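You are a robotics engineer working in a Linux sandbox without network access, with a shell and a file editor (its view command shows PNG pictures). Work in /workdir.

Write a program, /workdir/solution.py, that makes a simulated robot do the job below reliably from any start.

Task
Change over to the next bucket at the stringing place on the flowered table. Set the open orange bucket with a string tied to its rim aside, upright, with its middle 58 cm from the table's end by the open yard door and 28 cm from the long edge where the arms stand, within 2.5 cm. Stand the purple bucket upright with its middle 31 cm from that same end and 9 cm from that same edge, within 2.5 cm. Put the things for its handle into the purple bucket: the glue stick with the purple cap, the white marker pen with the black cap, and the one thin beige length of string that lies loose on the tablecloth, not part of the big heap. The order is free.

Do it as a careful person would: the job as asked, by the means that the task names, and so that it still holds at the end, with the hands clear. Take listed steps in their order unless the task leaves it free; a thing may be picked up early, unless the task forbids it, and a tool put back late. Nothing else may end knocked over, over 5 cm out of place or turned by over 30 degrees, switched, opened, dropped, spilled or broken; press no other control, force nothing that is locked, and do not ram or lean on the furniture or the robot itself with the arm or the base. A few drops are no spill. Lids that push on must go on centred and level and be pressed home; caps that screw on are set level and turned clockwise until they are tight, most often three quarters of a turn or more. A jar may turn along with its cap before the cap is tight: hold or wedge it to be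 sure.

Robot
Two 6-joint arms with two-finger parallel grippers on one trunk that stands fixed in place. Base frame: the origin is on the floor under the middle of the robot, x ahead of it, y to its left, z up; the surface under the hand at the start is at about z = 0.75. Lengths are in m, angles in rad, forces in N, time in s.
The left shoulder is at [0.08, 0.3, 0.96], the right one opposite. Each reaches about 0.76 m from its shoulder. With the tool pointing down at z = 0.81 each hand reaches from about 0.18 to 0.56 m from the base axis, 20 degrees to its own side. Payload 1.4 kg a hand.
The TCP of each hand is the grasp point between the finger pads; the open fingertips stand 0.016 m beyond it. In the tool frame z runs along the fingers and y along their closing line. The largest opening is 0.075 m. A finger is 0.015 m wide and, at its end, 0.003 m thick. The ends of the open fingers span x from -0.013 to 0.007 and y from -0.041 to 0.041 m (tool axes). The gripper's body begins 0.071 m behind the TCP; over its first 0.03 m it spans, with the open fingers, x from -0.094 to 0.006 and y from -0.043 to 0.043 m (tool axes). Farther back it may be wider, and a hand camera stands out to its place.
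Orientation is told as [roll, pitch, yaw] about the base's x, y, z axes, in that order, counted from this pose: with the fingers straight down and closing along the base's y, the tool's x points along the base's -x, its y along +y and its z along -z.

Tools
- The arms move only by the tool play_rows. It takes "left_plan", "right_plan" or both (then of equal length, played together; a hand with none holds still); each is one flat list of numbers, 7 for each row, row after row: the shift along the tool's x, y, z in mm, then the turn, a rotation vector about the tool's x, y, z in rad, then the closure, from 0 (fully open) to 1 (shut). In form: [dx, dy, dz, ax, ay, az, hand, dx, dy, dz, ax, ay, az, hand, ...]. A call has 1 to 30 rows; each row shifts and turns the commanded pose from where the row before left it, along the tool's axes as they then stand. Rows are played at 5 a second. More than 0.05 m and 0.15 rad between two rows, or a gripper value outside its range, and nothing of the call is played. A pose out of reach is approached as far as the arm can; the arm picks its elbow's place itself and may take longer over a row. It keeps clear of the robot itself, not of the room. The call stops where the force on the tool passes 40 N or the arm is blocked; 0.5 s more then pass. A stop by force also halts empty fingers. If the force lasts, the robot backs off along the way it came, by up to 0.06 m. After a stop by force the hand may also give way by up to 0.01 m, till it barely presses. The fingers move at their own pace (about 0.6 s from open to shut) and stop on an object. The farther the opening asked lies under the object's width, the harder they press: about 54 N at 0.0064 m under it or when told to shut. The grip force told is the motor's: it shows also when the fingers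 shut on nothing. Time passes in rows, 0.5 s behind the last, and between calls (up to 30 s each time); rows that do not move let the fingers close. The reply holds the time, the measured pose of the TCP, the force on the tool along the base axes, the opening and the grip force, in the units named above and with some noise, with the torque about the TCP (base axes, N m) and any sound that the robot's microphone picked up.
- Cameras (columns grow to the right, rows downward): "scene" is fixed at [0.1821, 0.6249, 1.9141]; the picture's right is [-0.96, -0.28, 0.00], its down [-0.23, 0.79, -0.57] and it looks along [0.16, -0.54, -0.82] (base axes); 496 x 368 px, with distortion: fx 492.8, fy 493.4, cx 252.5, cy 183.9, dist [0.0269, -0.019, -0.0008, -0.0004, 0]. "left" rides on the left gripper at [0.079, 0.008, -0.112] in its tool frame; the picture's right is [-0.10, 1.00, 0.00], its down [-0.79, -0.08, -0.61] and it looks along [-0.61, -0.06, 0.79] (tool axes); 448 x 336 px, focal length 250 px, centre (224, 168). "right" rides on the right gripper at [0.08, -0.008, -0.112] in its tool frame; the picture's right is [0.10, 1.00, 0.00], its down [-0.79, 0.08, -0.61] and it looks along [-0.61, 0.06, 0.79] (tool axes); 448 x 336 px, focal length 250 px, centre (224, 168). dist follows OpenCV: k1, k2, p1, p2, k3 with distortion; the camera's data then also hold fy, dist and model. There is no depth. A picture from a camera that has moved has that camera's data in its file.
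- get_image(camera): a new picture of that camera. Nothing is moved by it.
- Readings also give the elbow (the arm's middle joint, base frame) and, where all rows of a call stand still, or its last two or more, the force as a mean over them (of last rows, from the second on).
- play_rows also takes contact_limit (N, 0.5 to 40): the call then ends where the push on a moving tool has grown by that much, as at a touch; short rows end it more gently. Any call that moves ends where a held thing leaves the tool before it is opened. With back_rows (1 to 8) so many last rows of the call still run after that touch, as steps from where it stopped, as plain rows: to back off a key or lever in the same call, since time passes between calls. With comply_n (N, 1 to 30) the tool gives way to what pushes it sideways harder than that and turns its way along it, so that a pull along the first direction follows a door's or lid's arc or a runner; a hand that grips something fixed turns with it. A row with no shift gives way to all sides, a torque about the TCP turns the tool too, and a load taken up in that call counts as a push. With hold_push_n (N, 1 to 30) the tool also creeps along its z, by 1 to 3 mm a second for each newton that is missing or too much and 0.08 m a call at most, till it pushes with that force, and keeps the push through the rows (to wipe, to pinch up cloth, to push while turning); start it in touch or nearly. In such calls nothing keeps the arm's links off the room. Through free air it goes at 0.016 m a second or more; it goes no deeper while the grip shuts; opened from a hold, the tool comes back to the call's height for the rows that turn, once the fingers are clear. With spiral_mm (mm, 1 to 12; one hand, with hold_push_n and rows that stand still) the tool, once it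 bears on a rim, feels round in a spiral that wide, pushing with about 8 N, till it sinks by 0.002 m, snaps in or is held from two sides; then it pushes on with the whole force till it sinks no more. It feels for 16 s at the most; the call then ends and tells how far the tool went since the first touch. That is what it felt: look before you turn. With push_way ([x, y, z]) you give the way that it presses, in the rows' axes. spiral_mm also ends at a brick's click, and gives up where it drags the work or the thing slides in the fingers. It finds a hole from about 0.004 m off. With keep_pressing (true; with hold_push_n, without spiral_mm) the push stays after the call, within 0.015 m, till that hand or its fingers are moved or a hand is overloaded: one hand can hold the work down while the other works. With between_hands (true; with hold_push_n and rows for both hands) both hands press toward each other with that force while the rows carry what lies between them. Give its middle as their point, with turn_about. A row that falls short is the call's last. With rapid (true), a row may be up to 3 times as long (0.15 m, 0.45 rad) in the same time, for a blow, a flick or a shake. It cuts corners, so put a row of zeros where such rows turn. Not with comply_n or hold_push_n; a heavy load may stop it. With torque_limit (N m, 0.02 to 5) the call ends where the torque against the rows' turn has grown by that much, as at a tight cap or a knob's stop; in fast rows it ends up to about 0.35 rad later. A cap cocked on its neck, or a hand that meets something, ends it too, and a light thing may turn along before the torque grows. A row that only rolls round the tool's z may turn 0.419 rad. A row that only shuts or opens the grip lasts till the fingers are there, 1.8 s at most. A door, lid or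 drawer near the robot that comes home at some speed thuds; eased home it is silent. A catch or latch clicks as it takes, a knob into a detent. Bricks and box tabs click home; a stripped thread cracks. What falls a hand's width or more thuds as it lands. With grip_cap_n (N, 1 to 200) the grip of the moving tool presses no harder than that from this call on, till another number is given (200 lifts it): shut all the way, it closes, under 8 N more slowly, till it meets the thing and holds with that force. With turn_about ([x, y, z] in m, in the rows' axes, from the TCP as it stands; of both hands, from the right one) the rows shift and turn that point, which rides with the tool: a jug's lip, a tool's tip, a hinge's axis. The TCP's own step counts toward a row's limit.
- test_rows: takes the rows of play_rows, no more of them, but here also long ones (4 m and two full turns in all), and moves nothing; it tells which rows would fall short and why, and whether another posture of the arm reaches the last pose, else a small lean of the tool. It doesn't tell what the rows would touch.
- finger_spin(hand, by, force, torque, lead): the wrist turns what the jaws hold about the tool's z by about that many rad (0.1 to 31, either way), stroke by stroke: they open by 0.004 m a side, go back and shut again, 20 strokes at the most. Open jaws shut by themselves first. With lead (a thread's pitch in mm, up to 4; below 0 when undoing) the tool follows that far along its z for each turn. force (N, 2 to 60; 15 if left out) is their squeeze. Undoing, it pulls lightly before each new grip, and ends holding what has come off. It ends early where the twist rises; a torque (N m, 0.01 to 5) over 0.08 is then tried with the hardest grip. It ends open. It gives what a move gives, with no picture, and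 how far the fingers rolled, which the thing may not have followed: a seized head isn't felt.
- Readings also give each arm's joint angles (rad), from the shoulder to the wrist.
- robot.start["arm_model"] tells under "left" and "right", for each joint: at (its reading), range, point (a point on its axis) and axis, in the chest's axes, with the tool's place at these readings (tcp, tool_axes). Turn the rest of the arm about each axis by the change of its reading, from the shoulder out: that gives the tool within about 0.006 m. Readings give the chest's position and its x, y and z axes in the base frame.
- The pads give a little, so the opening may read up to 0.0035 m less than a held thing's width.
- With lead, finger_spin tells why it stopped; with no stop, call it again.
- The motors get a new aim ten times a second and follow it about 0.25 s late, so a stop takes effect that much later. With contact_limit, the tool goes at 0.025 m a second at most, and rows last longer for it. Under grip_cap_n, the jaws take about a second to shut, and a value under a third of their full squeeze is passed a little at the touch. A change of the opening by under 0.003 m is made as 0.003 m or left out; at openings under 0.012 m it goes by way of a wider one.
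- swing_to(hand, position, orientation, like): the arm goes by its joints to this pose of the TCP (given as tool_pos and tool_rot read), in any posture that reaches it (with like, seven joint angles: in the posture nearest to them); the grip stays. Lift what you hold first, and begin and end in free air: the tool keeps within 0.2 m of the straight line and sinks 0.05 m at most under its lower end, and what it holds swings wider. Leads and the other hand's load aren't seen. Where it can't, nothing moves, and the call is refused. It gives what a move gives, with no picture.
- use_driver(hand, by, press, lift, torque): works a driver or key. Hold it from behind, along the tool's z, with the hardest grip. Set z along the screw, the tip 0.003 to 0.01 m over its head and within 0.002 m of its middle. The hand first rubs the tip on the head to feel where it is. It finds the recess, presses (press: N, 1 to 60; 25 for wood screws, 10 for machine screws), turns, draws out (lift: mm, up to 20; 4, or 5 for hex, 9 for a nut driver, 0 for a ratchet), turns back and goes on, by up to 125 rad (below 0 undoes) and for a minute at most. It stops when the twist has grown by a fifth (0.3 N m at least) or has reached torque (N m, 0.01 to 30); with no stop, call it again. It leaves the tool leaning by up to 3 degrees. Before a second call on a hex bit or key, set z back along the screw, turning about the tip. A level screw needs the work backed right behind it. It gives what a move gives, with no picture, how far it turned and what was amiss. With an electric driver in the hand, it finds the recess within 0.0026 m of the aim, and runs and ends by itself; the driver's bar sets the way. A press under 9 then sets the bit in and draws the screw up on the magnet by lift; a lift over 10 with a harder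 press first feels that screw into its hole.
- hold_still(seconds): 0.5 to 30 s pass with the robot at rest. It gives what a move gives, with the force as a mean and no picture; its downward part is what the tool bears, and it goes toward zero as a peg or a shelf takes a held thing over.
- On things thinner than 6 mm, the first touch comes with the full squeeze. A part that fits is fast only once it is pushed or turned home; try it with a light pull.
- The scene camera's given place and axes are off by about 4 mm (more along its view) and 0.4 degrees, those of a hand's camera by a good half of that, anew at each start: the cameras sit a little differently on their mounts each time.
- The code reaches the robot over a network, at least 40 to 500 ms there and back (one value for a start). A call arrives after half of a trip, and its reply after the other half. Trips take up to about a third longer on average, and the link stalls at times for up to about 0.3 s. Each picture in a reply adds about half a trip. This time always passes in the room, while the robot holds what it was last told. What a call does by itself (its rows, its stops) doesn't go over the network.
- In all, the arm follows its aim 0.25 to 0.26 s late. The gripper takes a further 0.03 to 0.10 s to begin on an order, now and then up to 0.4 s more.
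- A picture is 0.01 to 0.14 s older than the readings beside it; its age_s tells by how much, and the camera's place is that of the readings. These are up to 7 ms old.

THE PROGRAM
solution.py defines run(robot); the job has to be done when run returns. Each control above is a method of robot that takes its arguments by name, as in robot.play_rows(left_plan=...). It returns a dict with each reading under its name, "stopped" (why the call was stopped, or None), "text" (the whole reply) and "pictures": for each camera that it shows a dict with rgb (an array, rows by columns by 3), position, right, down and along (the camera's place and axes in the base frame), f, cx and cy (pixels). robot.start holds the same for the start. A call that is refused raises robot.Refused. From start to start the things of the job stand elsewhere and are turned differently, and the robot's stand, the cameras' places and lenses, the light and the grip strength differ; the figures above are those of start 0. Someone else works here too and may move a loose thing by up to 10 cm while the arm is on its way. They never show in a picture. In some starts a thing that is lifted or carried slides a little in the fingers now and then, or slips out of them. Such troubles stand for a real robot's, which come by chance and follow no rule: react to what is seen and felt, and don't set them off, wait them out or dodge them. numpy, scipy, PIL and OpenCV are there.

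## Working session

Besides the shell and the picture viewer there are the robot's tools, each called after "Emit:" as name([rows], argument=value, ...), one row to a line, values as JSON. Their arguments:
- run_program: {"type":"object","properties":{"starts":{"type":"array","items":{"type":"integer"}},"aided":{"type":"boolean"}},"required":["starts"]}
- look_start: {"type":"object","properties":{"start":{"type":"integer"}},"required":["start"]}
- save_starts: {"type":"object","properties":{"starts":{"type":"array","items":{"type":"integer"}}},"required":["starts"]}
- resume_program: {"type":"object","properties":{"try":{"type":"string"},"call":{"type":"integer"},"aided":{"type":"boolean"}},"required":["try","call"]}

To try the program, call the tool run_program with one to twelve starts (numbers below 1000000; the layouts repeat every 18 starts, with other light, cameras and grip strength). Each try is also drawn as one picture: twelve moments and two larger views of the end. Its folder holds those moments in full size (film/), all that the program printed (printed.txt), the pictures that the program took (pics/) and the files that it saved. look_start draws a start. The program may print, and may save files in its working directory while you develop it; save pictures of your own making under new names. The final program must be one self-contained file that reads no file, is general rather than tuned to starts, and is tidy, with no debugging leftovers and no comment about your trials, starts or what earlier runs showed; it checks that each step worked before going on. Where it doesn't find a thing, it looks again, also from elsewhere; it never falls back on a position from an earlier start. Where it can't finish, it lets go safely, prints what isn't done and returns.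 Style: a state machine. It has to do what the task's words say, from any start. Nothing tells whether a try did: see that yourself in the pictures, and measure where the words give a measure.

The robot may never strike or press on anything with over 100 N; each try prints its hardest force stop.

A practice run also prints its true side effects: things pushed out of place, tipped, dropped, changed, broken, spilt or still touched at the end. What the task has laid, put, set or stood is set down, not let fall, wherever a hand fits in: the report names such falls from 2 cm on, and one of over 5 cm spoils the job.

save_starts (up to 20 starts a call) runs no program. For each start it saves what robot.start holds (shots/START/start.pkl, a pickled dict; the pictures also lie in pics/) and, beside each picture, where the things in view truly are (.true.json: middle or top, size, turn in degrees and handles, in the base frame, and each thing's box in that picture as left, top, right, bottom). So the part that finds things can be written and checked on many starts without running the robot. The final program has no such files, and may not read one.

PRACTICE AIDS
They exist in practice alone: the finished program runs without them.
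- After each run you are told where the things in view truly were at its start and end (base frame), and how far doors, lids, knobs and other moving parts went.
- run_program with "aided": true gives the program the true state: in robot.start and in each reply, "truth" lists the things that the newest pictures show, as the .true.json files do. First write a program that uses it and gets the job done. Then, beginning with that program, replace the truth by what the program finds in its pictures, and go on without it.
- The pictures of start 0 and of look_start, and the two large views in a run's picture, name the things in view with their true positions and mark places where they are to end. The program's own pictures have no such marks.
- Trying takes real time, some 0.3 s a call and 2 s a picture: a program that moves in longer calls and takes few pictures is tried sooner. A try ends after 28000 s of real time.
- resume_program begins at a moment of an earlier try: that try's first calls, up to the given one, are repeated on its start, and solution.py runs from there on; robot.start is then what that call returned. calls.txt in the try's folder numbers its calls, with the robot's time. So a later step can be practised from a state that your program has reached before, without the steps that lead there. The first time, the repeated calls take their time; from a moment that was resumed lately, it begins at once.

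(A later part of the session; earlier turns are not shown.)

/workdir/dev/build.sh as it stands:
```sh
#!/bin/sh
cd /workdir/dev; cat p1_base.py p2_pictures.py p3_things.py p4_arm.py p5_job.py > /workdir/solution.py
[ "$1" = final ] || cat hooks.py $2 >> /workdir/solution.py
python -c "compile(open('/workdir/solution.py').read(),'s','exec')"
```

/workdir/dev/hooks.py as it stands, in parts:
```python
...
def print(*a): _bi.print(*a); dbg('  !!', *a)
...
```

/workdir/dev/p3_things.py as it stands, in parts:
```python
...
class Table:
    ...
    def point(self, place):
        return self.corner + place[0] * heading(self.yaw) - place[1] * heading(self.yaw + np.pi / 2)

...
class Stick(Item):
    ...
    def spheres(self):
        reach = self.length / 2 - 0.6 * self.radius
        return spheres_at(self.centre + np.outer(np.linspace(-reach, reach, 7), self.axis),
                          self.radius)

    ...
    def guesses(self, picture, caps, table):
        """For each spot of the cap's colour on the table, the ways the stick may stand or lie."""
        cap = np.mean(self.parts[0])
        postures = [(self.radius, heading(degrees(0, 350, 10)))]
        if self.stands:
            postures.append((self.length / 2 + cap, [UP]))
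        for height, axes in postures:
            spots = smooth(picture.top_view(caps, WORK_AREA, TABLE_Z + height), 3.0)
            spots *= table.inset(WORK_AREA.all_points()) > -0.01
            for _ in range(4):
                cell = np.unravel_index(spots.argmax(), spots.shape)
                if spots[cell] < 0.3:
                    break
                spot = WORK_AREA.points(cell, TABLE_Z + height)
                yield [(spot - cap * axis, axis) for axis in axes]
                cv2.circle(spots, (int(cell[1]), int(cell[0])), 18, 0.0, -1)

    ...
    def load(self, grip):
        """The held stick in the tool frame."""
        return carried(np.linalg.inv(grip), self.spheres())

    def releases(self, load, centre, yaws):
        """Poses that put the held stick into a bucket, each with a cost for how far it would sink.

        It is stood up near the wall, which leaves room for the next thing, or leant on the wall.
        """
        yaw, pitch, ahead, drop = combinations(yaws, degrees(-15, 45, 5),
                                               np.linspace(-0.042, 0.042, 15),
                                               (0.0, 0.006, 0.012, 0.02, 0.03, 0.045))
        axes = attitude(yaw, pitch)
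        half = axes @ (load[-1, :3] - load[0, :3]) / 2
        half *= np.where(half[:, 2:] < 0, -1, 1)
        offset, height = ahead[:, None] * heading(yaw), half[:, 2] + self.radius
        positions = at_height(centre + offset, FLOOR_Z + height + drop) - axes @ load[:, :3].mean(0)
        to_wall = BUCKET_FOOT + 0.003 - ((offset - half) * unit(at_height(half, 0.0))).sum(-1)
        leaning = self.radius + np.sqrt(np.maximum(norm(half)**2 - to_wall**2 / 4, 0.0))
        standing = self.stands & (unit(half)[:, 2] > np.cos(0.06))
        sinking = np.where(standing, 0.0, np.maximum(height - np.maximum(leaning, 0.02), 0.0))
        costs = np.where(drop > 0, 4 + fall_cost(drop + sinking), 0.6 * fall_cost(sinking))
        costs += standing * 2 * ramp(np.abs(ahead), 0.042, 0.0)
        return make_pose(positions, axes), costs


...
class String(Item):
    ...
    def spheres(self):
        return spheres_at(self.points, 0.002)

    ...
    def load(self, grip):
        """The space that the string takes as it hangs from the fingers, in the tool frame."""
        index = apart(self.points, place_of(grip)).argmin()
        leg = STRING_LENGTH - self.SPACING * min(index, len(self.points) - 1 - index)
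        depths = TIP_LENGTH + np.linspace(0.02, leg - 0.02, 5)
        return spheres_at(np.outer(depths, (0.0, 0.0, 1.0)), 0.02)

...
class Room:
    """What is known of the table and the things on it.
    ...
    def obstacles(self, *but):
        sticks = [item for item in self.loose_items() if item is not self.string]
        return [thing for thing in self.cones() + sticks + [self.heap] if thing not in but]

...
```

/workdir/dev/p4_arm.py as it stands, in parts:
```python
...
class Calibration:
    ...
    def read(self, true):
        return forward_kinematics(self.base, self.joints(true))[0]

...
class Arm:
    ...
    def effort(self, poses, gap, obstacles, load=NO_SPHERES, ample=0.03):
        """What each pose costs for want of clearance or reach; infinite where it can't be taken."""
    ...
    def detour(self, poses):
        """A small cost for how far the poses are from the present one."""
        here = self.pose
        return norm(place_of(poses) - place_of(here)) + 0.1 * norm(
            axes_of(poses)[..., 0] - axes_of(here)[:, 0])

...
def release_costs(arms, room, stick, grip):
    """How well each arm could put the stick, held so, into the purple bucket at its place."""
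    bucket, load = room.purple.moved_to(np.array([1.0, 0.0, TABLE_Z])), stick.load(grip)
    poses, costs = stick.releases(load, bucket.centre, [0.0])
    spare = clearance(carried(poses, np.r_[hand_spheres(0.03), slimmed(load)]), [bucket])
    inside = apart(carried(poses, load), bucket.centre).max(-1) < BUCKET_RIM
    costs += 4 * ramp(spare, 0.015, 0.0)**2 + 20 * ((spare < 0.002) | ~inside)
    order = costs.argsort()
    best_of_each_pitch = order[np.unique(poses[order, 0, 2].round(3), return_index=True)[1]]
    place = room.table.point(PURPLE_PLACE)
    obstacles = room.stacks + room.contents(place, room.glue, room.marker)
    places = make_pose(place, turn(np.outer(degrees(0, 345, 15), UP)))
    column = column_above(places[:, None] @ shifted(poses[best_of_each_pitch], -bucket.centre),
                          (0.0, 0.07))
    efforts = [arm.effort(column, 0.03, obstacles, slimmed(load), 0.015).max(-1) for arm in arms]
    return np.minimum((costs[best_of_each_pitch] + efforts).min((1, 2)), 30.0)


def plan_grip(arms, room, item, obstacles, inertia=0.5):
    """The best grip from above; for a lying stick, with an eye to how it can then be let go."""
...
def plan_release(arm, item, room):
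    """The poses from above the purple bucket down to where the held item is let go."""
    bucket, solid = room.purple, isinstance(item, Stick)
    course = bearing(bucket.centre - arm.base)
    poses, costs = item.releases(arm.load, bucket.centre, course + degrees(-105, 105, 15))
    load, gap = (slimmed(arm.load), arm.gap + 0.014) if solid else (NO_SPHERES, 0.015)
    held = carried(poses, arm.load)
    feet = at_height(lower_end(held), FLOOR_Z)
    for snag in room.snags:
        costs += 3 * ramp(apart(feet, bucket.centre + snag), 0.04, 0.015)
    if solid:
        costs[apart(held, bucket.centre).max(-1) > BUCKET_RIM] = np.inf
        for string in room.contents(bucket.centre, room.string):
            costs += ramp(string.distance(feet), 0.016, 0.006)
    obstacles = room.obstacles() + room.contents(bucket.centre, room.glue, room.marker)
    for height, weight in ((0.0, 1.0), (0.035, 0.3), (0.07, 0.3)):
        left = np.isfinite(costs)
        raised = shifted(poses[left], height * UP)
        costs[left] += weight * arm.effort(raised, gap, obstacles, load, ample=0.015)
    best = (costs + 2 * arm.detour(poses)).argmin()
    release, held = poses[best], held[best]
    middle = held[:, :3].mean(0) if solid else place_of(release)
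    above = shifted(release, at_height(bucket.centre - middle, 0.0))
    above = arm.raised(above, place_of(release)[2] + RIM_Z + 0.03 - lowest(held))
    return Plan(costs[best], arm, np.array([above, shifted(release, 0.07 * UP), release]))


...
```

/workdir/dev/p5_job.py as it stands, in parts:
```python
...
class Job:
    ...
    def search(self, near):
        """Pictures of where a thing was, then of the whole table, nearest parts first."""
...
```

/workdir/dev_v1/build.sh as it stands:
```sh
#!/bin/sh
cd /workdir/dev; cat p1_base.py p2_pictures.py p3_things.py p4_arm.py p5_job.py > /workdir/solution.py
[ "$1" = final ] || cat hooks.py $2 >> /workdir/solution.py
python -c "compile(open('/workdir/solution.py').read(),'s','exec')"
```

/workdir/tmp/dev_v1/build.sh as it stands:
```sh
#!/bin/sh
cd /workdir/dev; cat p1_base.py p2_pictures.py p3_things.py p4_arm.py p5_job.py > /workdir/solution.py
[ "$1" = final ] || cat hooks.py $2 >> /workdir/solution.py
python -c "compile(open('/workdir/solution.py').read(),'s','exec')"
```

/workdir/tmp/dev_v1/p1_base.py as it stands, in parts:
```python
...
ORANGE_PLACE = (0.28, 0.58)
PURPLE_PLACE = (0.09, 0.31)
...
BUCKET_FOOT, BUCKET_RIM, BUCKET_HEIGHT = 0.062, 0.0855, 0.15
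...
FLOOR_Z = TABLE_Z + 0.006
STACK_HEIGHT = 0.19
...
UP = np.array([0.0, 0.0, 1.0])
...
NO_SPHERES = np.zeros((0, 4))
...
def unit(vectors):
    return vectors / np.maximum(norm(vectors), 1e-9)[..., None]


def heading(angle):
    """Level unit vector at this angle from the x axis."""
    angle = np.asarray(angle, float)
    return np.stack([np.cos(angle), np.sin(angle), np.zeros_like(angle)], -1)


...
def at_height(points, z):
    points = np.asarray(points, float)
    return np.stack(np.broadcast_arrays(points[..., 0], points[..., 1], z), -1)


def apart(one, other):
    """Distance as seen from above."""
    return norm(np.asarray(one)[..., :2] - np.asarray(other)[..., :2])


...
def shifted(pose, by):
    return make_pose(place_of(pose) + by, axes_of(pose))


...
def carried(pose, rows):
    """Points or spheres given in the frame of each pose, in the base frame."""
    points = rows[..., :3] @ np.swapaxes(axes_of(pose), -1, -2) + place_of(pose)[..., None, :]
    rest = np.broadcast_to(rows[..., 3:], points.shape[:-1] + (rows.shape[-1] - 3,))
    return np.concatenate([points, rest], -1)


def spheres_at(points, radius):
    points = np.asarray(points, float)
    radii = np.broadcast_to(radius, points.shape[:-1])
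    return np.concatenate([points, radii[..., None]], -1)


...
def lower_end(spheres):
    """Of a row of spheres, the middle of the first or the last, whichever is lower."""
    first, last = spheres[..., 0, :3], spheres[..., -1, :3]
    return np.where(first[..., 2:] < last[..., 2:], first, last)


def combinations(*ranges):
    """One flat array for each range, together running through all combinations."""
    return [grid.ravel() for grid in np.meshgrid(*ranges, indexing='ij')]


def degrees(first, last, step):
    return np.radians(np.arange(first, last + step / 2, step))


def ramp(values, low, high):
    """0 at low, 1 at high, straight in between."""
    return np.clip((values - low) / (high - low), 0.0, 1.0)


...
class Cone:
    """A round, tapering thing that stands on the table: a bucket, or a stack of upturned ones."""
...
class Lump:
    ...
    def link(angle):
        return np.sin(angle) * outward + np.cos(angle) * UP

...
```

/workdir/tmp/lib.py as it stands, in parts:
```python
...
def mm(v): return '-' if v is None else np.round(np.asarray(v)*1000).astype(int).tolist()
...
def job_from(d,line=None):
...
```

```bash
cd /workdir && cp dev/p3_things.py tmp/p3_v3.py && cp dev/p4_arm.py tmp/p4_v3.py && cat > tmp/rel.py <<'P'
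exec(open('tmp/lib.py').read())
j,r,L=job_from('runs/051_start724'); r.string.centre=None
base_corner=r.table.corner.copy(); heap=r.heap.balls.copy(); stacks=[s.centre.copy() for s in r.stacks]
for a in j.arms: a.aim=a.rest
def layout(dx,dy):
    d=np.array([dx,dy,0.]); r.table.corner=base_corner+d; r.heap.balls=heap+(*d,0); r.stacks=[Cone(c+d,BUCKET_RIM+0.005,BUCKET_FOOT,STACK_HEIGHT) for c in stacks]
    r.purple.centre=r.table.point(PURPLE_PLACE); r.orange.centre=r.table.point(ORANGE_PLACE); r.stowed.clear()
    r.marker.centre=np.array([0.37,-0.13,0.759])+d; r.marker.axis=np.array([1.,0,0]); r.marker.release_costs.clear()
    r.glue.centre=np.array([0.379,-0.171,0.798])+d; r.glue.axis=UP; r.glue.release_costs.clear()
def stow(item):
    t=time.process_time(); g=plan_grip(j.arms,r,item,r.obstacles(item)); t1=time.process_time()
    g.arm.load=item.load(g.poses); j.link.readings[g.arm.side+'_finger_gap']=2*item.radius; item.centre=None
    p=plan_release(g.arm,item,r); held=carried(p.poses[-1],g.arm.load); g.arm.load=NO_SPHERES
    r.stowed[item]=np.r_[held,spheres_at(at_height(held,FLOOR_Z+0.02),held[:,3])]-(*r.purple.centre,0.0)
    ax=unit(held[-1,:3]-held[0,:3])
    return f"{item.name[0]} {g.arm.side[0]} grip {g.cost:.1f} rel {p.cost:.1f} foot {mm((lower_end(held)[:3]-r.purple.centre))} tilt {np.degrees(np.arccos(abs(ax[2]))):.0f} cpu {t1-t:.0f}+{time.process_time()-t1:.0f}"
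if sys.argv[1]=='order':
    for dx,dy in ((0,0),(0,-0.05),(0,-0.1),(-0.05,0),(-0.05,-0.1),(-0.1,0)):
        layout(dx,dy); print((dx,dy),stow(r.glue),'|',stow(r.marker),flush=True)
else:
    for off in ((0,0),(0.012,0),(-0.012,0),(0,0.012),(0,-0.012),(-0.02,-0.02),(0.02,0.02)):
        layout(0,0); r.glue.centre=r.purple.centre+(*off,0.055); s=r.glue.spheres(); r.stowed[r.glue]=s-(*r.purple.centre,0.0); r.glue.centre=None
        print(off,stow(r.marker),flush=True)
P
echo before; (python tmp/rel.py order > tmp/o1.txt 2>&1 & python tmp/rel.py mid > tmp/o2.txt 2>&1; wait); cat tmp/o1.txt tmp/o2.txt
python - <<'P'
f='/workdir/dev/p3_things.py'; s=open(f).read()
def sub(a,b):
    global s
    assert s.count(a)==1,a; s=s.replace(a,b)
sub('''        yaw, pitch, ahead, drop = combinations(yaws, degrees(-15, 45, 5),
                                               np.linspace(-0.042, 0.042, 15),
                                               (0.0, 0.006, 0.012, 0.02, 0.03, 0.045))
''','''        yaw, pitch, ahead, aside, drop = combinations(
            yaws, degrees(-15, 45, 5), np.linspace(-0.042, 0.042, 15), (-0.03, 0.0, 0.03),
            (0.0, 0.006, 0.012, 0.02, 0.03, 0.045))
''')
sub('''        offset, height = ahead[:, None] * heading(yaw), half[:, 2] + self.radius
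''','''        offset = ahead[:, None] * heading(yaw) + aside[:, None] * heading(yaw + np.pi / 2)
        height = half[:, 2] + self.radius
''')
sub('''        costs += standing * 2 * ramp(np.abs(ahead), 0.042, 0.0)
''','''        if self.stands:
            costs += 4 * ramp(apart(offset, half), 0.042, 0.0)
        else:
            costs += 3 * (aside != 0)
''')
open(f,'w').write(s)
f='/workdir/dev/p4_arm.py'; s=open(f).read()
sub('''    best_of_each_pitch = order[np.unique(poses[order, 0, 2].round(3), return_index=True)[1]]
''','''    pitches_and_sides = poses[order][:, (0, 1), (2, 3)].round(3)
    best_of_each = order[np.unique(pitches_and_sides, return_index=True, axis=0)[1]]
''')
s=s.replace('best_of_each_pitch','best_of_each')
open(f,'w').write(s)
P
echo after; (python tmp/rel.py order > tmp/o1.txt 2>&1 & python tmp/rel.py mid > tmp/o2.txt 2>&1; wait); cat tmp/o1.txt tmp/o2.txt
```

```text
before
(0, 0) g r grip 0.1 rel 0.4 foot [-19, -8, 18] tilt 5 cpu 0+1 | m l grip 3.1 rel 1.8 foot [-8, 28, 15] tilt 35 cpu 5+2
(0, -0.05) g r grip 0.1 rel 0.4 foot [-20, -2, 18] tilt 5 cpu 0+1 | m l grip 3.0 rel 0.9 foot [8, 4, 15] tilt 20 cpu 6+2
(0, -0.1) g r grip 0.1 rel 0.4 foot [-20, 0, 18] tilt 5 cpu 0+2 | m r grip 12.8 rel 11.7 foot [-7, 12, 35] tilt 45 cpu 5+2
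(-0.05, 0) g r grip 0.2 rel 0.4 foot [-20, -5, 18] tilt 5 cpu 0+1 | m l grip 6.1 rel 2.3 foot [-19, 37, 15] tilt 50 cpu 5+2
(-0.05, -0.1) g r grip 0.1 rel 0.4 foot [-20, -2, 18] tilt 5 cpu 0+2 | m r grip 13.8 rel 14.4 foot [35, -28, 45] tilt 55 cpu 5+2
(-0.1, 0) g r grip 0.2 rel 0.4 foot [-20, -1, 18] tilt 5 cpu 0+1 | m r grip 14.5 rel 11.9 foot [29, -26, 45] tilt 55 cpu 6+2
(0, 0) m r grip 30.1 rel inf foot [10, -13, 15] tilt 70 cpu 4+1
(0.012, 0) m r grip 30.1 rel inf foot [10, -13, 15] tilt 70 cpu 4+1
(-0.012, 0) m r grip 30.1 rel inf foot [10, -13, 15] tilt 70 cpu 5+1
(0, 0.012) m r grip 30.1 rel inf foot [10, -13, 15] tilt 70 cpu 5+1
(0, -0.012) m r grip 30.1 rel inf foot [10, -13, 15] tilt 70 cpu 6+1
(-0.02, -0.02) m l grip 1.9 rel 0.4 foot [2, 1, 15] tilt 20 cpu 4+2
(0.02, 0.02) m l grip 1.9 rel 0.5 foot [1, -3, 15] tilt 20 cpu 5+2
after
(0, 0) g r grip 0.1 rel 0.9 foot [-28, -22, 18] tilt 0 cpu 0+2 | m l grip 1.7 rel 0.4 foot [-8, 2, 15] tilt 25 cpu 15+12
(0, -0.05) g r grip 0.1 rel 0.9 foot [-36, -3, 18] tilt 0 cpu 0+4 | m l grip 1.5 rel 0.4 foot [-3, -1, 15] tilt 20 cpu 16+6
(0, -0.1) g r grip 0.1 rel 0.9 foot [-36, -1, 18] tilt 0 cpu 0+8 | m r grip 5.5 rel 1.6 foot [-15, 25, 15] tilt 50 cpu 15+6
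(-0.05, 0) g r grip 0.2 rel 0.9 foot [-35, -8, 18] tilt 0 cpu 0+3 | m l grip 3.7 rel 1.4 foot [-17, 19, 15] tilt 30 cpu 15+6
(-0.05, -0.1) g r grip 0.1 rel 0.9 foot [-36, -4, 18] tilt 0 cpu 0+8 | m r grip 11.7 rel 11.1 foot [37, -30, 45] tilt 60 cpu 15+6
(-0.1, 0) g r grip 0.2 rel 0.9 foot [-36, -2, 18] tilt 0 cpu 0+4 | m l grip 12.3 rel 10.8 foot [16, 36, 27] tilt 40 cpu 14+5
(0, 0) m l grip 4.8 rel 3.5 foot [-11, 28, 15] tilt 20 cpu 14+15
(0.012, 0) m l grip 4.7 rel 3.4 foot [-11, 28, 15] tilt 20 cpu 14+7
(-0.012, 0) m l grip 4.7 rel 2.9 foot [15, 0, 15] tilt 20 cpu 14+5
(0, 0.012) m l grip 4.7 rel 2.9 foot [0, -15, 15] tilt 20 cpu 14+5
(0, -0.012) m l grip 4.7 rel 3.0 foot [7, 13, 15] tilt 20 cpu 14+7
(-0.02, -0.02) m l grip 1.9 rel 0.4 foot [2, 1, 15] tilt 20 cpu 14+6
(0.02, 0.02) m l grip 1.9 rel 0.5 foot [1, -3, 15] tilt 20 cpu 14+5
```

```bash
cd /workdir && python - <<'P'
f='/workdir/dev/p4_arm.py'; s=open(f).read()
def sub(a,b):
    global s
    assert s.count(a)==1,a; s=s.replace(a,b)
sub('''    for height, weight in ((0.0, 1.0), (0.035, 0.3), (0.07, 0.3)):
        left = np.isfinite(costs)
        raised = shifted(poses[left], height * UP)
        costs[left] += weight * arm.effort(raised, gap, obstacles, load, ample=0.015)
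    best = (costs + 2 * arm.detour(poses)).argmin()
''','''    detours, best = 2 * arm.detour(poses), None
    for batch in np.array_split((costs + detours).argsort(), 30):
        to_beat = np.inf if best is None else costs[best] + detours[best]
        for height, weight in ((0.0, 1.0), (0.035, 0.3), (0.07, 0.3)):
            left = batch[costs[batch] + detours[batch] < to_beat]
            raised = shifted(poses[left], height * UP)
            costs[left] += weight * arm.effort(raised, gap, obstacles, load, ample=0.015)
        rivals = batch if best is None else np.r_[best, batch]
        best = rivals[(costs + detours)[rivals].argmin()]
''')
open(f,'w').write(s)
P
cat >> tmp/rel.py <<'P'
P
sed -i "s/^else:$/elif sys.argv[1]=='first':\n    for dx,dy in ((0,0),(0,-0.05),(0,-0.1),(-0.05,0),(-0.05,-0.1),(-0.1,0)):\n        layout(dx,dy); r.glue.centre=np.array([0.379+dx,-0.29+dy,0.798]); print((dx,dy),stow(r.marker),'|',stow(r.glue),flush=True)\nelse:/" tmp/rel.py
(python tmp/rel.py order > tmp/o1.txt 2>&1 & python tmp/rel.py first > tmp/o2.txt 2>&1; wait); cat tmp/o1.txt; echo; cat tmp/o2.txt
```

```text
(0, 0) g r grip 0.1 rel 0.9 foot [-28, -22, 18] tilt 0 cpu 0+1 | m l grip 1.7 rel 0.4 foot [-8, 2, 15] tilt 25 cpu 12+1
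(0, -0.05) g r grip 0.1 rel 0.9 foot [-36, -3, 18] tilt 0 cpu 0+1 | m l grip 1.5 rel 0.4 foot [-3, -1, 15] tilt 20 cpu 13+1
(0, -0.1) g r grip 0.1 rel 0.9 foot [-36, -1, 18] tilt 0 cpu 0+0 | m r grip 5.5 rel 1.6 foot [-15, 25, 15] tilt 50 cpu 13+0
(-0.05, 0) g r grip 0.2 rel 0.9 foot [-35, -8, 18] tilt 0 cpu 0+0 | m l grip 3.7 rel 1.4 foot [-17, 19, 15] tilt 30 cpu 15+0
(-0.05, -0.1) g r grip 0.1 rel 0.9 foot [-36, -4, 18] tilt 0 cpu 0+0 | m r grip 11.7 rel 11.1 foot [37, -30, 45] tilt 60 cpu 14+1
(-0.1, 0) g r grip 0.2 rel 0.9 foot [-36, -2, 18] tilt 0 cpu 0+0 | m l grip 12.3 rel 10.8 foot [16, 36, 27] tilt 40 cpu 13+1

(0, 0) m l grip 1.7 rel 0.4 foot [-8, -2, 15] tilt 25 cpu 10+0 | g r grip 0.1 rel 0.9 foot [-28, -22, 18] tilt 0 cpu 0+0
(0, -0.05) m l grip 1.5 rel 0.4 foot [-7, -3, 15] tilt 25 cpu 10+0 | g r grip 0.1 rel 0.9 foot [-36, -3, 18] tilt 0 cpu 0+0
(0, -0.1) m r grip 2.0 rel 1.4 foot [34, -33, 15] tilt 60 cpu 10+0 | g r grip 0.1 rel 0.9 foot [-35, -10, 18] tilt 0 cpu 0+0
(-0.05, 0) m l grip 3.5 rel 2.2 foot [-38, 2, 15] tilt 45 cpu 10+0 | g r grip 0.1 rel 0.9 foot [-19, -31, 18] tilt 0 cpu 0+0
(-0.05, -0.1) m r grip 4.6 rel 10.6 foot [-42, -31, 45] tilt 70 cpu 12+1 | g r grip 0.2 rel 0.9 foot [-33, 15, 18] tilt 0 cpu 0+0
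(-0.1, 0) m r grip 4.3 rel 9.8 foot [-50, -3, 45] tilt 65 cpu 11+1 | g r grip 0.2 rel 0.9 foot [-16, -32, 18] tilt 0 cpu 0+0
```

```bash
cd /workdir && mkdir -p tmp/old/dev && cp dev/p1_base.py dev/p2_pictures.py dev/p5_job.py tmp/old/dev/ && cp tmp/p3_v3.py tmp/old/dev/p3_things.py && cp tmp/p4_v3.py tmp/old/dev/p4_arm.py && sed 's#/workdir/dev/#/workdir/tmp/old/dev/#' tmp/lib.py > tmp/old/lib.py && sed 's#tmp/lib.py#tmp/old/lib.py#' tmp/rel.py > tmp/old/rel.py && python tmp/old/rel.py first | tail -3; echo; python - <<'P'
import glob,re
rows=[]
for f in sorted(glob.glob('/workdir/runs/03[2-4]_*/dbg.txt')):
    s=None;g=None
    for l in open(f):
        if l.startswith(('REACH_ITEM','CARRY_ITEM')): s=l.split()[:2]
        m=re.search(r'   plan (\S+) (\w+) (.*)',l)
        if m and s and s[1]=='marker':
            if s[0]=='REACH_ITEM': g=(m[1],m[2][0],m[3].replace(' ',''))
            else: rows.append((float(m[1]),f.split('/')[3],g,m[3].split(') (')[-1].replace(' ','')))
            s=None
for r in sorted(rows,reverse=True)[:8]: print(r)
P
```

```text
(-0.05, 0) m l grip 3.5 rel 2.2 foot [-38, 2, 15] tilt 45 cpu 3+2 | g r grip 0.1 rel 0.6 foot [-19, -31, 18] tilt 0 cpu 0+1
(-0.05, -0.1) m r grip 4.6 rel 10.6 foot [-42, -31, 45] tilt 70 cpu 4+1 | g r grip 0.2 rel 0.6 foot [-33, 15, 18] tilt 0 cpu 0+3
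(-0.1, 0) m r grip 4.3 rel 9.8 foot [-50, -3, 45] tilt 65 cpu 3+1 | g r grip 0.2 rel 0.6 foot [-16, -32, 18] tilt 0 cpu 0+2

(3.22, '033_start520', ('3.66', 'r', '([411,-243,766],[-0.5,-5.0,0.0])'), '[399,39,857],[59.4,45.0,0.0])')
(2.5, '033_start610', ('6.07', 'r', '([324,-229,766],[0.0,25.0,0.0])'), '[439,1,842],[149.3,-15.0,0.0])')
(1.45, '033_start519', ('2.02', 'r', '([351,-183,766],[-1.6,-15.0,0.0])'), '[354,69,844],[-21.4,35.0,0.0])')
(1.4, '033_start540', ('3.24', 'r', '([404,-220,766],[-2.0,-15.0,-0.0])'), '[414,34,834],[-14.4,25.0,-0.0])')
(1.4, '032_start559', ('2.08', 'r', '([289,-136,766],[-0.6,-15.0,0.0])'), '[298,140,832],[18.3,25.0,-0.0])')
(1.37, '034_start213', ('1.99', 'r', '([352,-186,766],[0.0,-15.0,0.0])'), '[362,68,852],[-7.4,45.0,0.0])')
(1.34, '032_start512', ('2.09', 'r', '([354,-215,766],[-1.3,-15.0,0.0])'), '[358,37,833],[-9.0,25.0,0.0])')
(1.32, '032_start576', ('3.01', 'r', '([426,-232,766],[-0.1,-15.0,0.0])'), '[390,56,856],[89.4,35.0,0.0])')
```

```bash
cd /workdir && grep -n "self.items *=" dev/p3_things.py; cat > dev/exp9.py <<'P'
def _rinit(self, _f=Room.__init__):
    _f(self); self.items = type(self.items)([self.string, self.glue, self.marker])
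Room.__init__ = _rinit
P
sh dev/build.sh dev exp9.py
```

```text
444:        self.items = (self.string, self.marker, self.glue)
```

Emit:
run_program(starts=[724,714,721,720,712,716], aided=true)

```text
start 724: the program ran to its end; ended at 523 s after 234 calls; force stops 0; side effects: none; picture: runs/052_start724/film.png
truly, at the start (base frame, m): paper bucket with a string middle [0.415, 0.01, 0.826], turned -66.0 degrees; work table top [0.6, -0.19, 0.75], turned -90.0 degrees; paper bucket middle [0.59, 0.05, 0.825], turned -90.0 degrees; glue stick middle [0.379, -0.171, 0.798], turned -123.0 degrees; marker pen middle [0.37, -0.13, 0.759], turned 0.0 degrees; stray string middle [0.387, 0.321, 0.751]; bundle string middle [0.445, -0.285, 0.78]; bundle string middle [0.441, -0.282, 0.778]; bundle string middle [0.447, -0.283, 0.78]; bundle string middle [0.443, -0.277, 0.779]; bundle string middle [0.447, -0.285, 0.779]; bundle string middle [0.448, -0.276, 0.78]; bundle string middle [0.451, -0.277, 0.779]; bundle string middle [0.451, -0.273, 0.78]; string offcut middle [0.376, -0.313, 0.766]; bundle string middle [0.449, -0.276, 0.777]
truly, at the end (base frame, m): paper bucket with a string middle [0.577, -0.13, 0.826], turned -88.0 degrees; work table top [0.6, -0.19, 0.75], turned -90.0 degrees; paper bucket middle [0.396, 0.135, 0.825], turned -91.0 degrees; glue stick middle [0.378, 0.121, 0.808], turned 1.0 degrees; marker pen middle [0.442, 0.138, 0.824], turned -175.0 degrees; stray string middle [0.361, 0.137, 0.759]; string offcut middle [0.362, -0.403, 0.782]; long loose string middle [0.452, -0.414, 0.803]; string heap middle [0.454, -0.412, 0.773]; string offcut middle [0.376, -0.313, 0.766]; tumbler middle [0.39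, -0.73, 0.796], turned -90.0 degrees; bundle string middle [0.445, -0.285, 0.78]; bundle string middle [0.441, -0.282, 0.778]; bundle string middle [0.447, -0.285, 0.779]; bundle string middle [0.447, -0.283, 0.78]; bundle string middle [0.443, -0.277, 0.779]
GRIP_ITEM: the left arm was stopped: stopped in row 6 (left hand): the held thing left the tool; the commanded pose is now the measured one
The job is done.

start 714: the program ran to its end; ended at 435 s after 246 calls; force stops 0; side effects: none; picture: runs/052_start714/film.png
truly, at the start (base frame, m): paper bucket with a string middle [0.365, -0.09, 0.826], turned -66.0 degrees; work table top [0.55, -0.29, 0.75], turned -90.0 degrees; paper bucket middle [0.54, -0.05, 0.825], turned -90.0 degrees; glue stick middle [0.292, -0.302, 0.798], turned 155.0 degrees; marker pen middle [0.32, -0.23, 0.759], turned 0.0 degrees; stray string middle [0.337, 0.221, 0.751]; bundle string middle [0.409, -0.366, 0.779]; bundle string middle [0.411, -0.368, 0.779]; bundle string middle [0.414, -0.366, 0.777]; bundle string middle [0.41, -0.367, 0.777]; bundle string middle [0.401, -0.373, 0.78]; bundle string middle [0.409, -0.371, 0.779]; bundle string middle [0.405, -0.374, 0.781]; bundle string middle [0.404, -0.372, 0.779]; bundle string middle [0.405, -0.371, 0.777]; bundle string middle [0.398, -0.376, 0.78]
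truly, at the end (base frame, m): paper bucket with a string middle [0.531, -0.239, 0.826], turned -95.0 degrees; paper bucket middle [0.345, 0.032, 0.825], turned -63.0 degrees; glue stick middle [0.307, 0.026, 0.807], turned -124.0 degrees; marker pen middle [0.347, 0.032, 0.78], turned 67.0 degrees; stray string middle [0.343, 0.04, 0.76]; string offcut middle [0.312, -0.503, 0.782]; long loose string middle [0.402, -0.514, 0.803]; string offcut middle [0.326, -0.413, 0.766]; string heap middle [0.404, -0.512, 0.773]; bundle string middle [0.395, -0.385, 0.78]; bundle string middle [0.391, -0.382, 0.778]; bundle string middle [0.397, -0.385, 0.779]; bundle string middle [0.397, -0.383, 0.78]; bundle string middle [0.393, -0.377, 0.779]; bundle string middle [0.398, -0.376, 0.78]; bundle string middle [0.401, -0.377, 0.779]
The job is done.

start 721: the program ran to its end; ended at 425 s after 221 calls; force stops 0; side effects: none; picture: runs/052_start721/film.png
truly, at the start (base frame, m): paper bucket with a string middle [0.295, 0.01, 0.826], turned 177.0 degrees; work table top [0.5, -0.19, 0.75], turned -90.0 degrees; paper bucket middle [0.49, 0.05, 0.825], turned -90.0 degrees; glue stick middle [0.263, -0.231, 0.798], turned 174.0 degrees; marker pen middle [0.27, -0.13, 0.759], turned 0.0 degrees; stray string middle [0.287, 0.321, 0.751]; string offcut middle [0.401, -0.31, 0.791]; bundle string middle [0.355, -0.274, 0.781]; bundle string middle [0.359, -0.271, 0.779]; bundle string middle [0.361, -0.268, 0.779]; bundle string middle [0.351, -0.277, 0.779]; bundle string middle [0.359, -0.266, 0.779]; bundle string middle [0.351, -0.273, 0.78]; bundle string middle [0.364, -0.266, 0.777]; bundle string middle [0.347, -0.283, 0.78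]; bundle string middle [0.353, -0.277, 0.778]
truly, at the end (base frame, m): paper bucket with a string middle [0.474, -0.141, 0.826], turned 146.0 degrees; paper bucket middle [0.292, 0.133, 0.825], turned -69.0 degrees; glue stick middle [0.253, 0.122, 0.807], turned -94.0 degrees; marker pen middle [0.294, 0.134, 0.78], turned 75.0 degrees; stray string middle [0.305, 0.156, 0.759]; string offcut middle [0.262, -0.403, 0.782]; long loose string middle [0.352, -0.414, 0.803]; string heap middle [0.354, -0.412, 0.773]; string offcut middle [0.276, -0.313, 0.766]; tumbler middle [0.29, -0.73, 0.796], turned -90.0 degrees; bundle string middle [0.345, -0.285, 0.78]; string offcut middle [0.401, -0.31, 0.791]; bundle string middle [0.347, -0.285, 0.779]; bundle string middle [0.341, -0.282, 0.778]; bundle string middle [0.347, -0.283, 0.78]; bundle string middle [0.343, -0.277, 0.779]
The job is done.

start 720: the program ran to its end; ended at 486 s after 200 calls; force stops 0; side effects: none; picture: runs/052_start720/film.png
truly, at the start (base frame, m): paper bucket with a string middle [0.4, -0.092, 0.826], turned -94.0 degrees; work table top [0.6, -0.29, 0.75], turned -90.0 degrees; paper bucket middle [0.59, -0.05, 0.825], turned -90.0 degrees; glue stick middle [0.374, -0.281, 0.798], turned 112.0 degrees; marker pen middle [0.37, -0.23, 0.759], turned 0.0 degrees; stray string middle [0.387, 0.221, 0.751]; bundle string middle [0.451, -0.373, 0.78]; bundle string middle [0.443, -0.377, 0.779]; bundle string middle [0.448, -0.376, 0.78]; bundle string middle [0.459, -0.366, 0.779]; string offcut middle [0.443, -0.326, 0.755]; bundle string middle [0.455, -0.374, 0.781]; bundle string middle [0.454, -0.372, 0.779]; bundle string middle [0.461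, -0.368, 0.779]; bundle string middle [0.451, -0.377, 0.779]; bundle string middle [0.455, -0.371, 0.777]
truly, at the end (base frame, m): paper bucket with a string middle [0.577, -0.239, 0.826], turned -119.0 degrees; paper bucket middle [0.39, 0.031, 0.825], turned -70.0 degrees; glue stick middle [0.359, 0.047, 0.807], turned 171.0 degrees; marker pen middle [0.39, 0.03, 0.78], turned 76.0 degrees; stray string middle [0.354, 0.044, 0.759]; string offcut middle [0.362, -0.503, 0.782]; string offcut middle [0.376, -0.413, 0.766]; long loose string middle [0.452, -0.514, 0.803]; string heap middle [0.454, -0.512, 0.773]; bundle string middle [0.445, -0.385, 0.78]; bundle string middle [0.441, -0.382, 0.778]; bundle string middle [0.447, -0.385, 0.779]; bundle string middle [0.447, -0.383, 0.78]; bundle string middle [0.443, -0.377, 0.779]; bundle string middle [0.448, -0.376, 0.78]; bundle string middle [0.451, -0.377, 0.779]
The job is done.

start 712: the program ran to its end; ended at 404 s after 216 calls; force stops 0; side effects: none; picture: runs/052_start712/film.png
truly, at the start (base frame, m): paper bucket with a string middle [0.315, 0.01, 0.826], turned -66.0 degrees; work table top [0.5, -0.19, 0.75], turned -90.0 degrees; paper bucket middle [0.49, 0.05, 0.825], turned -90.0 degrees; glue stick middle [0.218, -0.2, 0.798], turned 66.0 degrees; marker pen middle [0.281, -0.129, 0.759], turned 180.0 degrees; stray string middle [0.287, 0.321, 0.751]; string offcut middle [0.401, -0.31, 0.791]; bundle string middle [0.355, -0.274, 0.781]; bundle string middle [0.359, -0.271, 0.779]; bundle string middle [0.361, -0.268, 0.779]; bundle string middle [0.351, -0.277, 0.779]; bundle string middle [0.359, -0.266, 0.779]; bundle string middle [0.351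, -0.273, 0.78]; bundle string middle [0.364, -0.266, 0.777]; bundle string middle [0.347, -0.283, 0.78]; bundle string middle [0.353, -0.277, 0.778]
truly, at the end (base frame, m): paper bucket with a string middle [0.475, -0.147, 0.826], turned -107.0 degrees; paper bucket middle [0.288, 0.128, 0.825], turned -67.0 degrees; glue stick middle [0.256, 0.106, 0.807], turned 112.0 degrees; marker pen middle [0.288, 0.129, 0.78], turned -78.0 degrees; stray string middle [0.28, 0.163, 0.76]; string offcut middle [0.262, -0.403, 0.782]; long loose string middle [0.352, -0.414, 0.803]; string heap middle [0.354, -0.412, 0.773]; string offcut middle [0.276, -0.313, 0.766]; bundle string middle [0.345, -0.285, 0.78]; string offcut middle [0.401, -0.31, 0.791]; bundle string middle [0.347, -0.285, 0.779]; bundle string middle [0.347, -0.283, 0.78]; bundle string middle [0.341, -0.282, 0.778]; bundle string middle [0.343, -0.277, 0.779]; tumbler middle [0.29, -0.73, 0.796], turned -90.0 degrees
The job is done.

start 716: the program ran to its end; ended at 472 s after 215 calls; force stops 0; side effects: none; picture: runs/052_start716/film.png
truly, at the start (base frame, m): paper bucket with a string middle [0.365, 0.01, 0.826], turned -66.0 degrees; work table top [0.55, -0.19, 0.75], turned -90.0 degrees; paper bucket middle [0.54, 0.05, 0.825], turned -90.0 degrees; glue stick middle [0.299, -0.176, 0.798], turned -173.0 degrees; marker pen middle [0.32, -0.13, 0.759], turned 0.0 degrees; stray string middle [0.337, 0.321, 0.751]; bundle string middle [0.395, -0.285, 0.78]; bundle string middle [0.397, -0.283, 0.78]; bundle string middle [0.397, -0.285, 0.779]; bundle string middle [0.398, -0.276, 0.78]; bundle string middle [0.405, -0.274, 0.781]; string offcut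 middle [0.451, -0.31, 0.791]; bundle string middle [0.401, -0.277, 0.779]; bundle string middle [0.393, -0.277, 0.779]; bundle string middle [0.401, -0.273, 0.78]; bundle string middle [0.391, -0.282, 0.778]
truly, at the end (base frame, m): paper bucket with a string middle [0.533, -0.138, 0.826], turned -93.0 degrees; work table top [0.55, -0.19, 0.75], turned -90.0 degrees; paper bucket middle [0.34, 0.128, 0.825], turned -71.0 degrees; glue stick middle [0.337, 0.089, 0.807], turned -26.0 degrees; marker pen middle [0.341, 0.129, 0.78], turned -6.0 degrees; stray string middle [0.347, 0.099, 0.759]; string offcut middle [0.312, -0.403, 0.782]; long loose string middle [0.402, -0.414, 0.803]; string heap middle [0.404, -0.412, 0.773]; string offcut middle [0.326, -0.313, 0.766]; tumbler middle [0.34, -0.73, 0.796], turned -90.0 degrees; bundle string middle [0.395, -0.285, 0.78]; bundle string middle [0.391, -0.282, 0.778]; bundle string middle [0.397, -0.285, 0.779]; bundle string middle [0.397, -0.283, 0.78]; bundle string middle [0.393, -0.277, 0.779]
The job is done.
```

```bash
cd /workdir && cp tmp/final_v3.py solution.py; cat > tmp/plans.sh <<'P'
for d in runs/$1_*; do echo "== $d"; awk '/^(REACH_ITEM|CARRY_ITEM)/{s=$1" "$2} /   plan/{if(s&&s!~/loose/){sub(/.*   plan/,""); print s,$0}; s=""} /!!/{print}' $d/dbg.txt | sed 's/, /,/g; s/  */ /g; s/_ITEM//; s/(\[[^)]*) (/(/' | cut -c1-100; done
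P
sh tmp/plans.sh 052
```

```text
== runs/052_start712
REACH glue 0.31 right ([219,-212,833],[-15.0,15.0,0.0])
CARRY glue 0.99 right ([255,95,844],[31.2,15.0,0.0])
REACH marker 2.1 right ([314,-142,766],[0.5,-25.0,0.0])
CARRY marker 0.47 right ([274,152,849],[107.2,30.0,-0.0])
 !! The job is done.
== runs/052_start714
REACH glue 0.31 right ([288,-292,833],[-75.0,15.0,0.0])
CARRY glue 0.88 right ([297,33,844],[5.8,15.0,0.0])
REACH marker 2.16 right ([348,-219,766],[-1.0,-15.0,0.0])
CARRY marker 1.35 right ([347,54,852],[65.5,45.0,-0.0])
 !! The job is done.
== runs/052_start716
REACH glue 0.32 right ([300,-181,833],[-60.0,15.0,0.0])
CARRY glue 0.91 right ([335,82,844],[86.6,15.0,0.0])
REACH marker 1.69 right ([372,-132,766],[1.6,-15.0,-0.0])
CARRY marker 0.97 right ([369,124,862],[-3.4,40.0,0.0])
 !! The job is done.
== runs/052_start720
REACH glue 0.31 right ([386,-284,833],[-90.0,15.0,0.0])
CARRY glue 1.2 right ([368,44,844],[-31.3,15.0,0.0])
REACH marker 4.49 right ([331,-232,766],[0.0,35.0,0.0])
CARRY marker 1.16 right ([387,-16,834],[74.1,-0.0,0.0])
 !! The job is done.
== runs/052_start721
REACH glue 0.3 right ([266,-238,833],[-75.0,15.0,0.0])
CARRY glue 0.9 right ([256,119,844],[16.5,15.0,0.0])
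REACH marker 2.26 right ([305,-134,766],[-0.5,-15.0,0.0])
CARRY marker 1.5 right ([298,155,831],[76.8,25.0,0.0])
 !! The job is done.
== runs/052_start724
REACH glue 0.31 right ([363,-180,833],[-75.0,15.0,0.0])
CARRY glue 3.73 right ([362,109,843],[53.7,20.0,0.0])
REACH marker 6.52 left ([303,-135,766],[179.5,-25.0,0.0])
 !! GRIP: the left arm was stopped: stopped in row 6 (left hand): the held thing left the tool; the 
REACH marker 9.35 left ([298,-133,766],[180.0,-25.0,0.0])
CARRY marker 2.7 left ([427,134,873],[2.3,45.0,-0.0])
 !! The job is done.
```

```bash
cd /workdir && cat dev/build.sh && sh dev/build.sh final && cp solution.py tmp/final_v4.py && wc -l solution.py && awk 'length>100' solution.py | head; diff tmp/final_v3.py tmp/final_v4.py; grep -n -i "hook\|truth\|debug" solution.py
```

```text
#!/bin/sh
cd /workdir/dev; cat p1_base.py p2_pictures.py p3_things.py p4_arm.py p5_job.py > /workdir/solution.py
[ "$1" = final ] || cat hooks.py $2 >> /workdir/solution.py
python -c "compile(open('/workdir/solution.py').read(),'s','exec')"
2091 solution.py
926,928c926,928
<         yaw, pitch, ahead, drop = combinations(yaws, degrees(-15, 45, 5),
<                                                np.linspace(-0.042, 0.042, 15),
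<                                                (0.0, 0.006, 0.012, 0.02, 0.03, 0.045))
---
>         yaw, pitch, ahead, aside, drop = combinations(
>             yaws, degrees(-15, 45, 5), np.linspace(-0.042, 0.042, 15), (-0.03, 0.0, 0.03),
>             (0.0, 0.006, 0.012, 0.02, 0.03, 0.045))
932c932,933
<         offset, height = ahead[:, None] * heading(yaw), half[:, 2] + self.radius
---
>         offset = ahead[:, None] * heading(yaw) + aside[:, None] * heading(yaw + np.pi / 2)
>         height = half[:, 2] + self.radius
939c940,943
<         costs += standing * 2 * ramp(np.abs(ahead), 0.042, 0.0)
---
>         if self.stands:
>             costs += 4 * ramp(apart(offset, half), 0.042, 0.0)
>         else:
>             costs += 3 * (aside != 0)
1476c1480,1481
<     best_of_each_pitch = order[np.unique(poses[order, 0, 2].round(3), return_index=True)[1]]
---
>     pitches_and_sides = poses[order][:, (0, 1), (2, 3)].round(3)
>     best_of_each = order[np.unique(pitches_and_sides, return_index=True, axis=0)[1]]
1480c1485
<     column = column_above(places[:, None] @ shifted(poses[best_of_each_pitch], -bucket.centre),
---
>     column = column_above(places[:, None] @ shifted(poses[best_of_each], -bucket.centre),
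1483c1488
<     return np.minimum((costs[best_of_each_pitch] + efforts).min((1, 2)), 30.0)
---
>     return np.minimum((costs[best_of_each] + efforts).min((1, 2)), 30.0)
1518,1522c1523,1531
<     for height, weight in ((0.0, 1.0), (0.035, 0.3), (0.07, 0.3)):
<         left = np.isfinite(costs)
<         raised = shifted(poses[left], height * UP)
<         costs[left] += weight * arm.effort(raised, gap, obstacles, load, ample=0.015)
<     best = (costs + 2 * arm.detour(poses)).argmin()
---
>     detours, best = 2 * arm.detour(poses), None
>     for batch in np.array_split((costs + detours).argsort(), 30):
>         to_beat = np.inf if best is None else costs[best] + detours[best]
>         for height, weight in ((0.0, 1.0), (0.035, 0.3), (0.07, 0.3)):
>             left = batch[costs[batch] + detours[batch] < to_beat]
>             raised = shifted(poses[left], height * UP)
>             costs[left] += weight * arm.effort(raised, gap, obstacles, load, ample=0.015)
>         rivals = batch if best is None else np.r_[best, batch]
>         best = rivals[(costs + detours)[rivals].argmin()]
1634c1643
<                     ('left', 0.37, 0.21, 85), ('left', 0.43, 0.22, 25),
---
>                     ('left', 0.29, 0.27, 0), ('left', 0.37, 0.21, 85), ('left', 0.43, 0.22, 25),
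1745c1754
<             if number >= 4 and room.table.corner is not None and all(
---
>             if number >= 5 and room.table.corner is not None and all(
```

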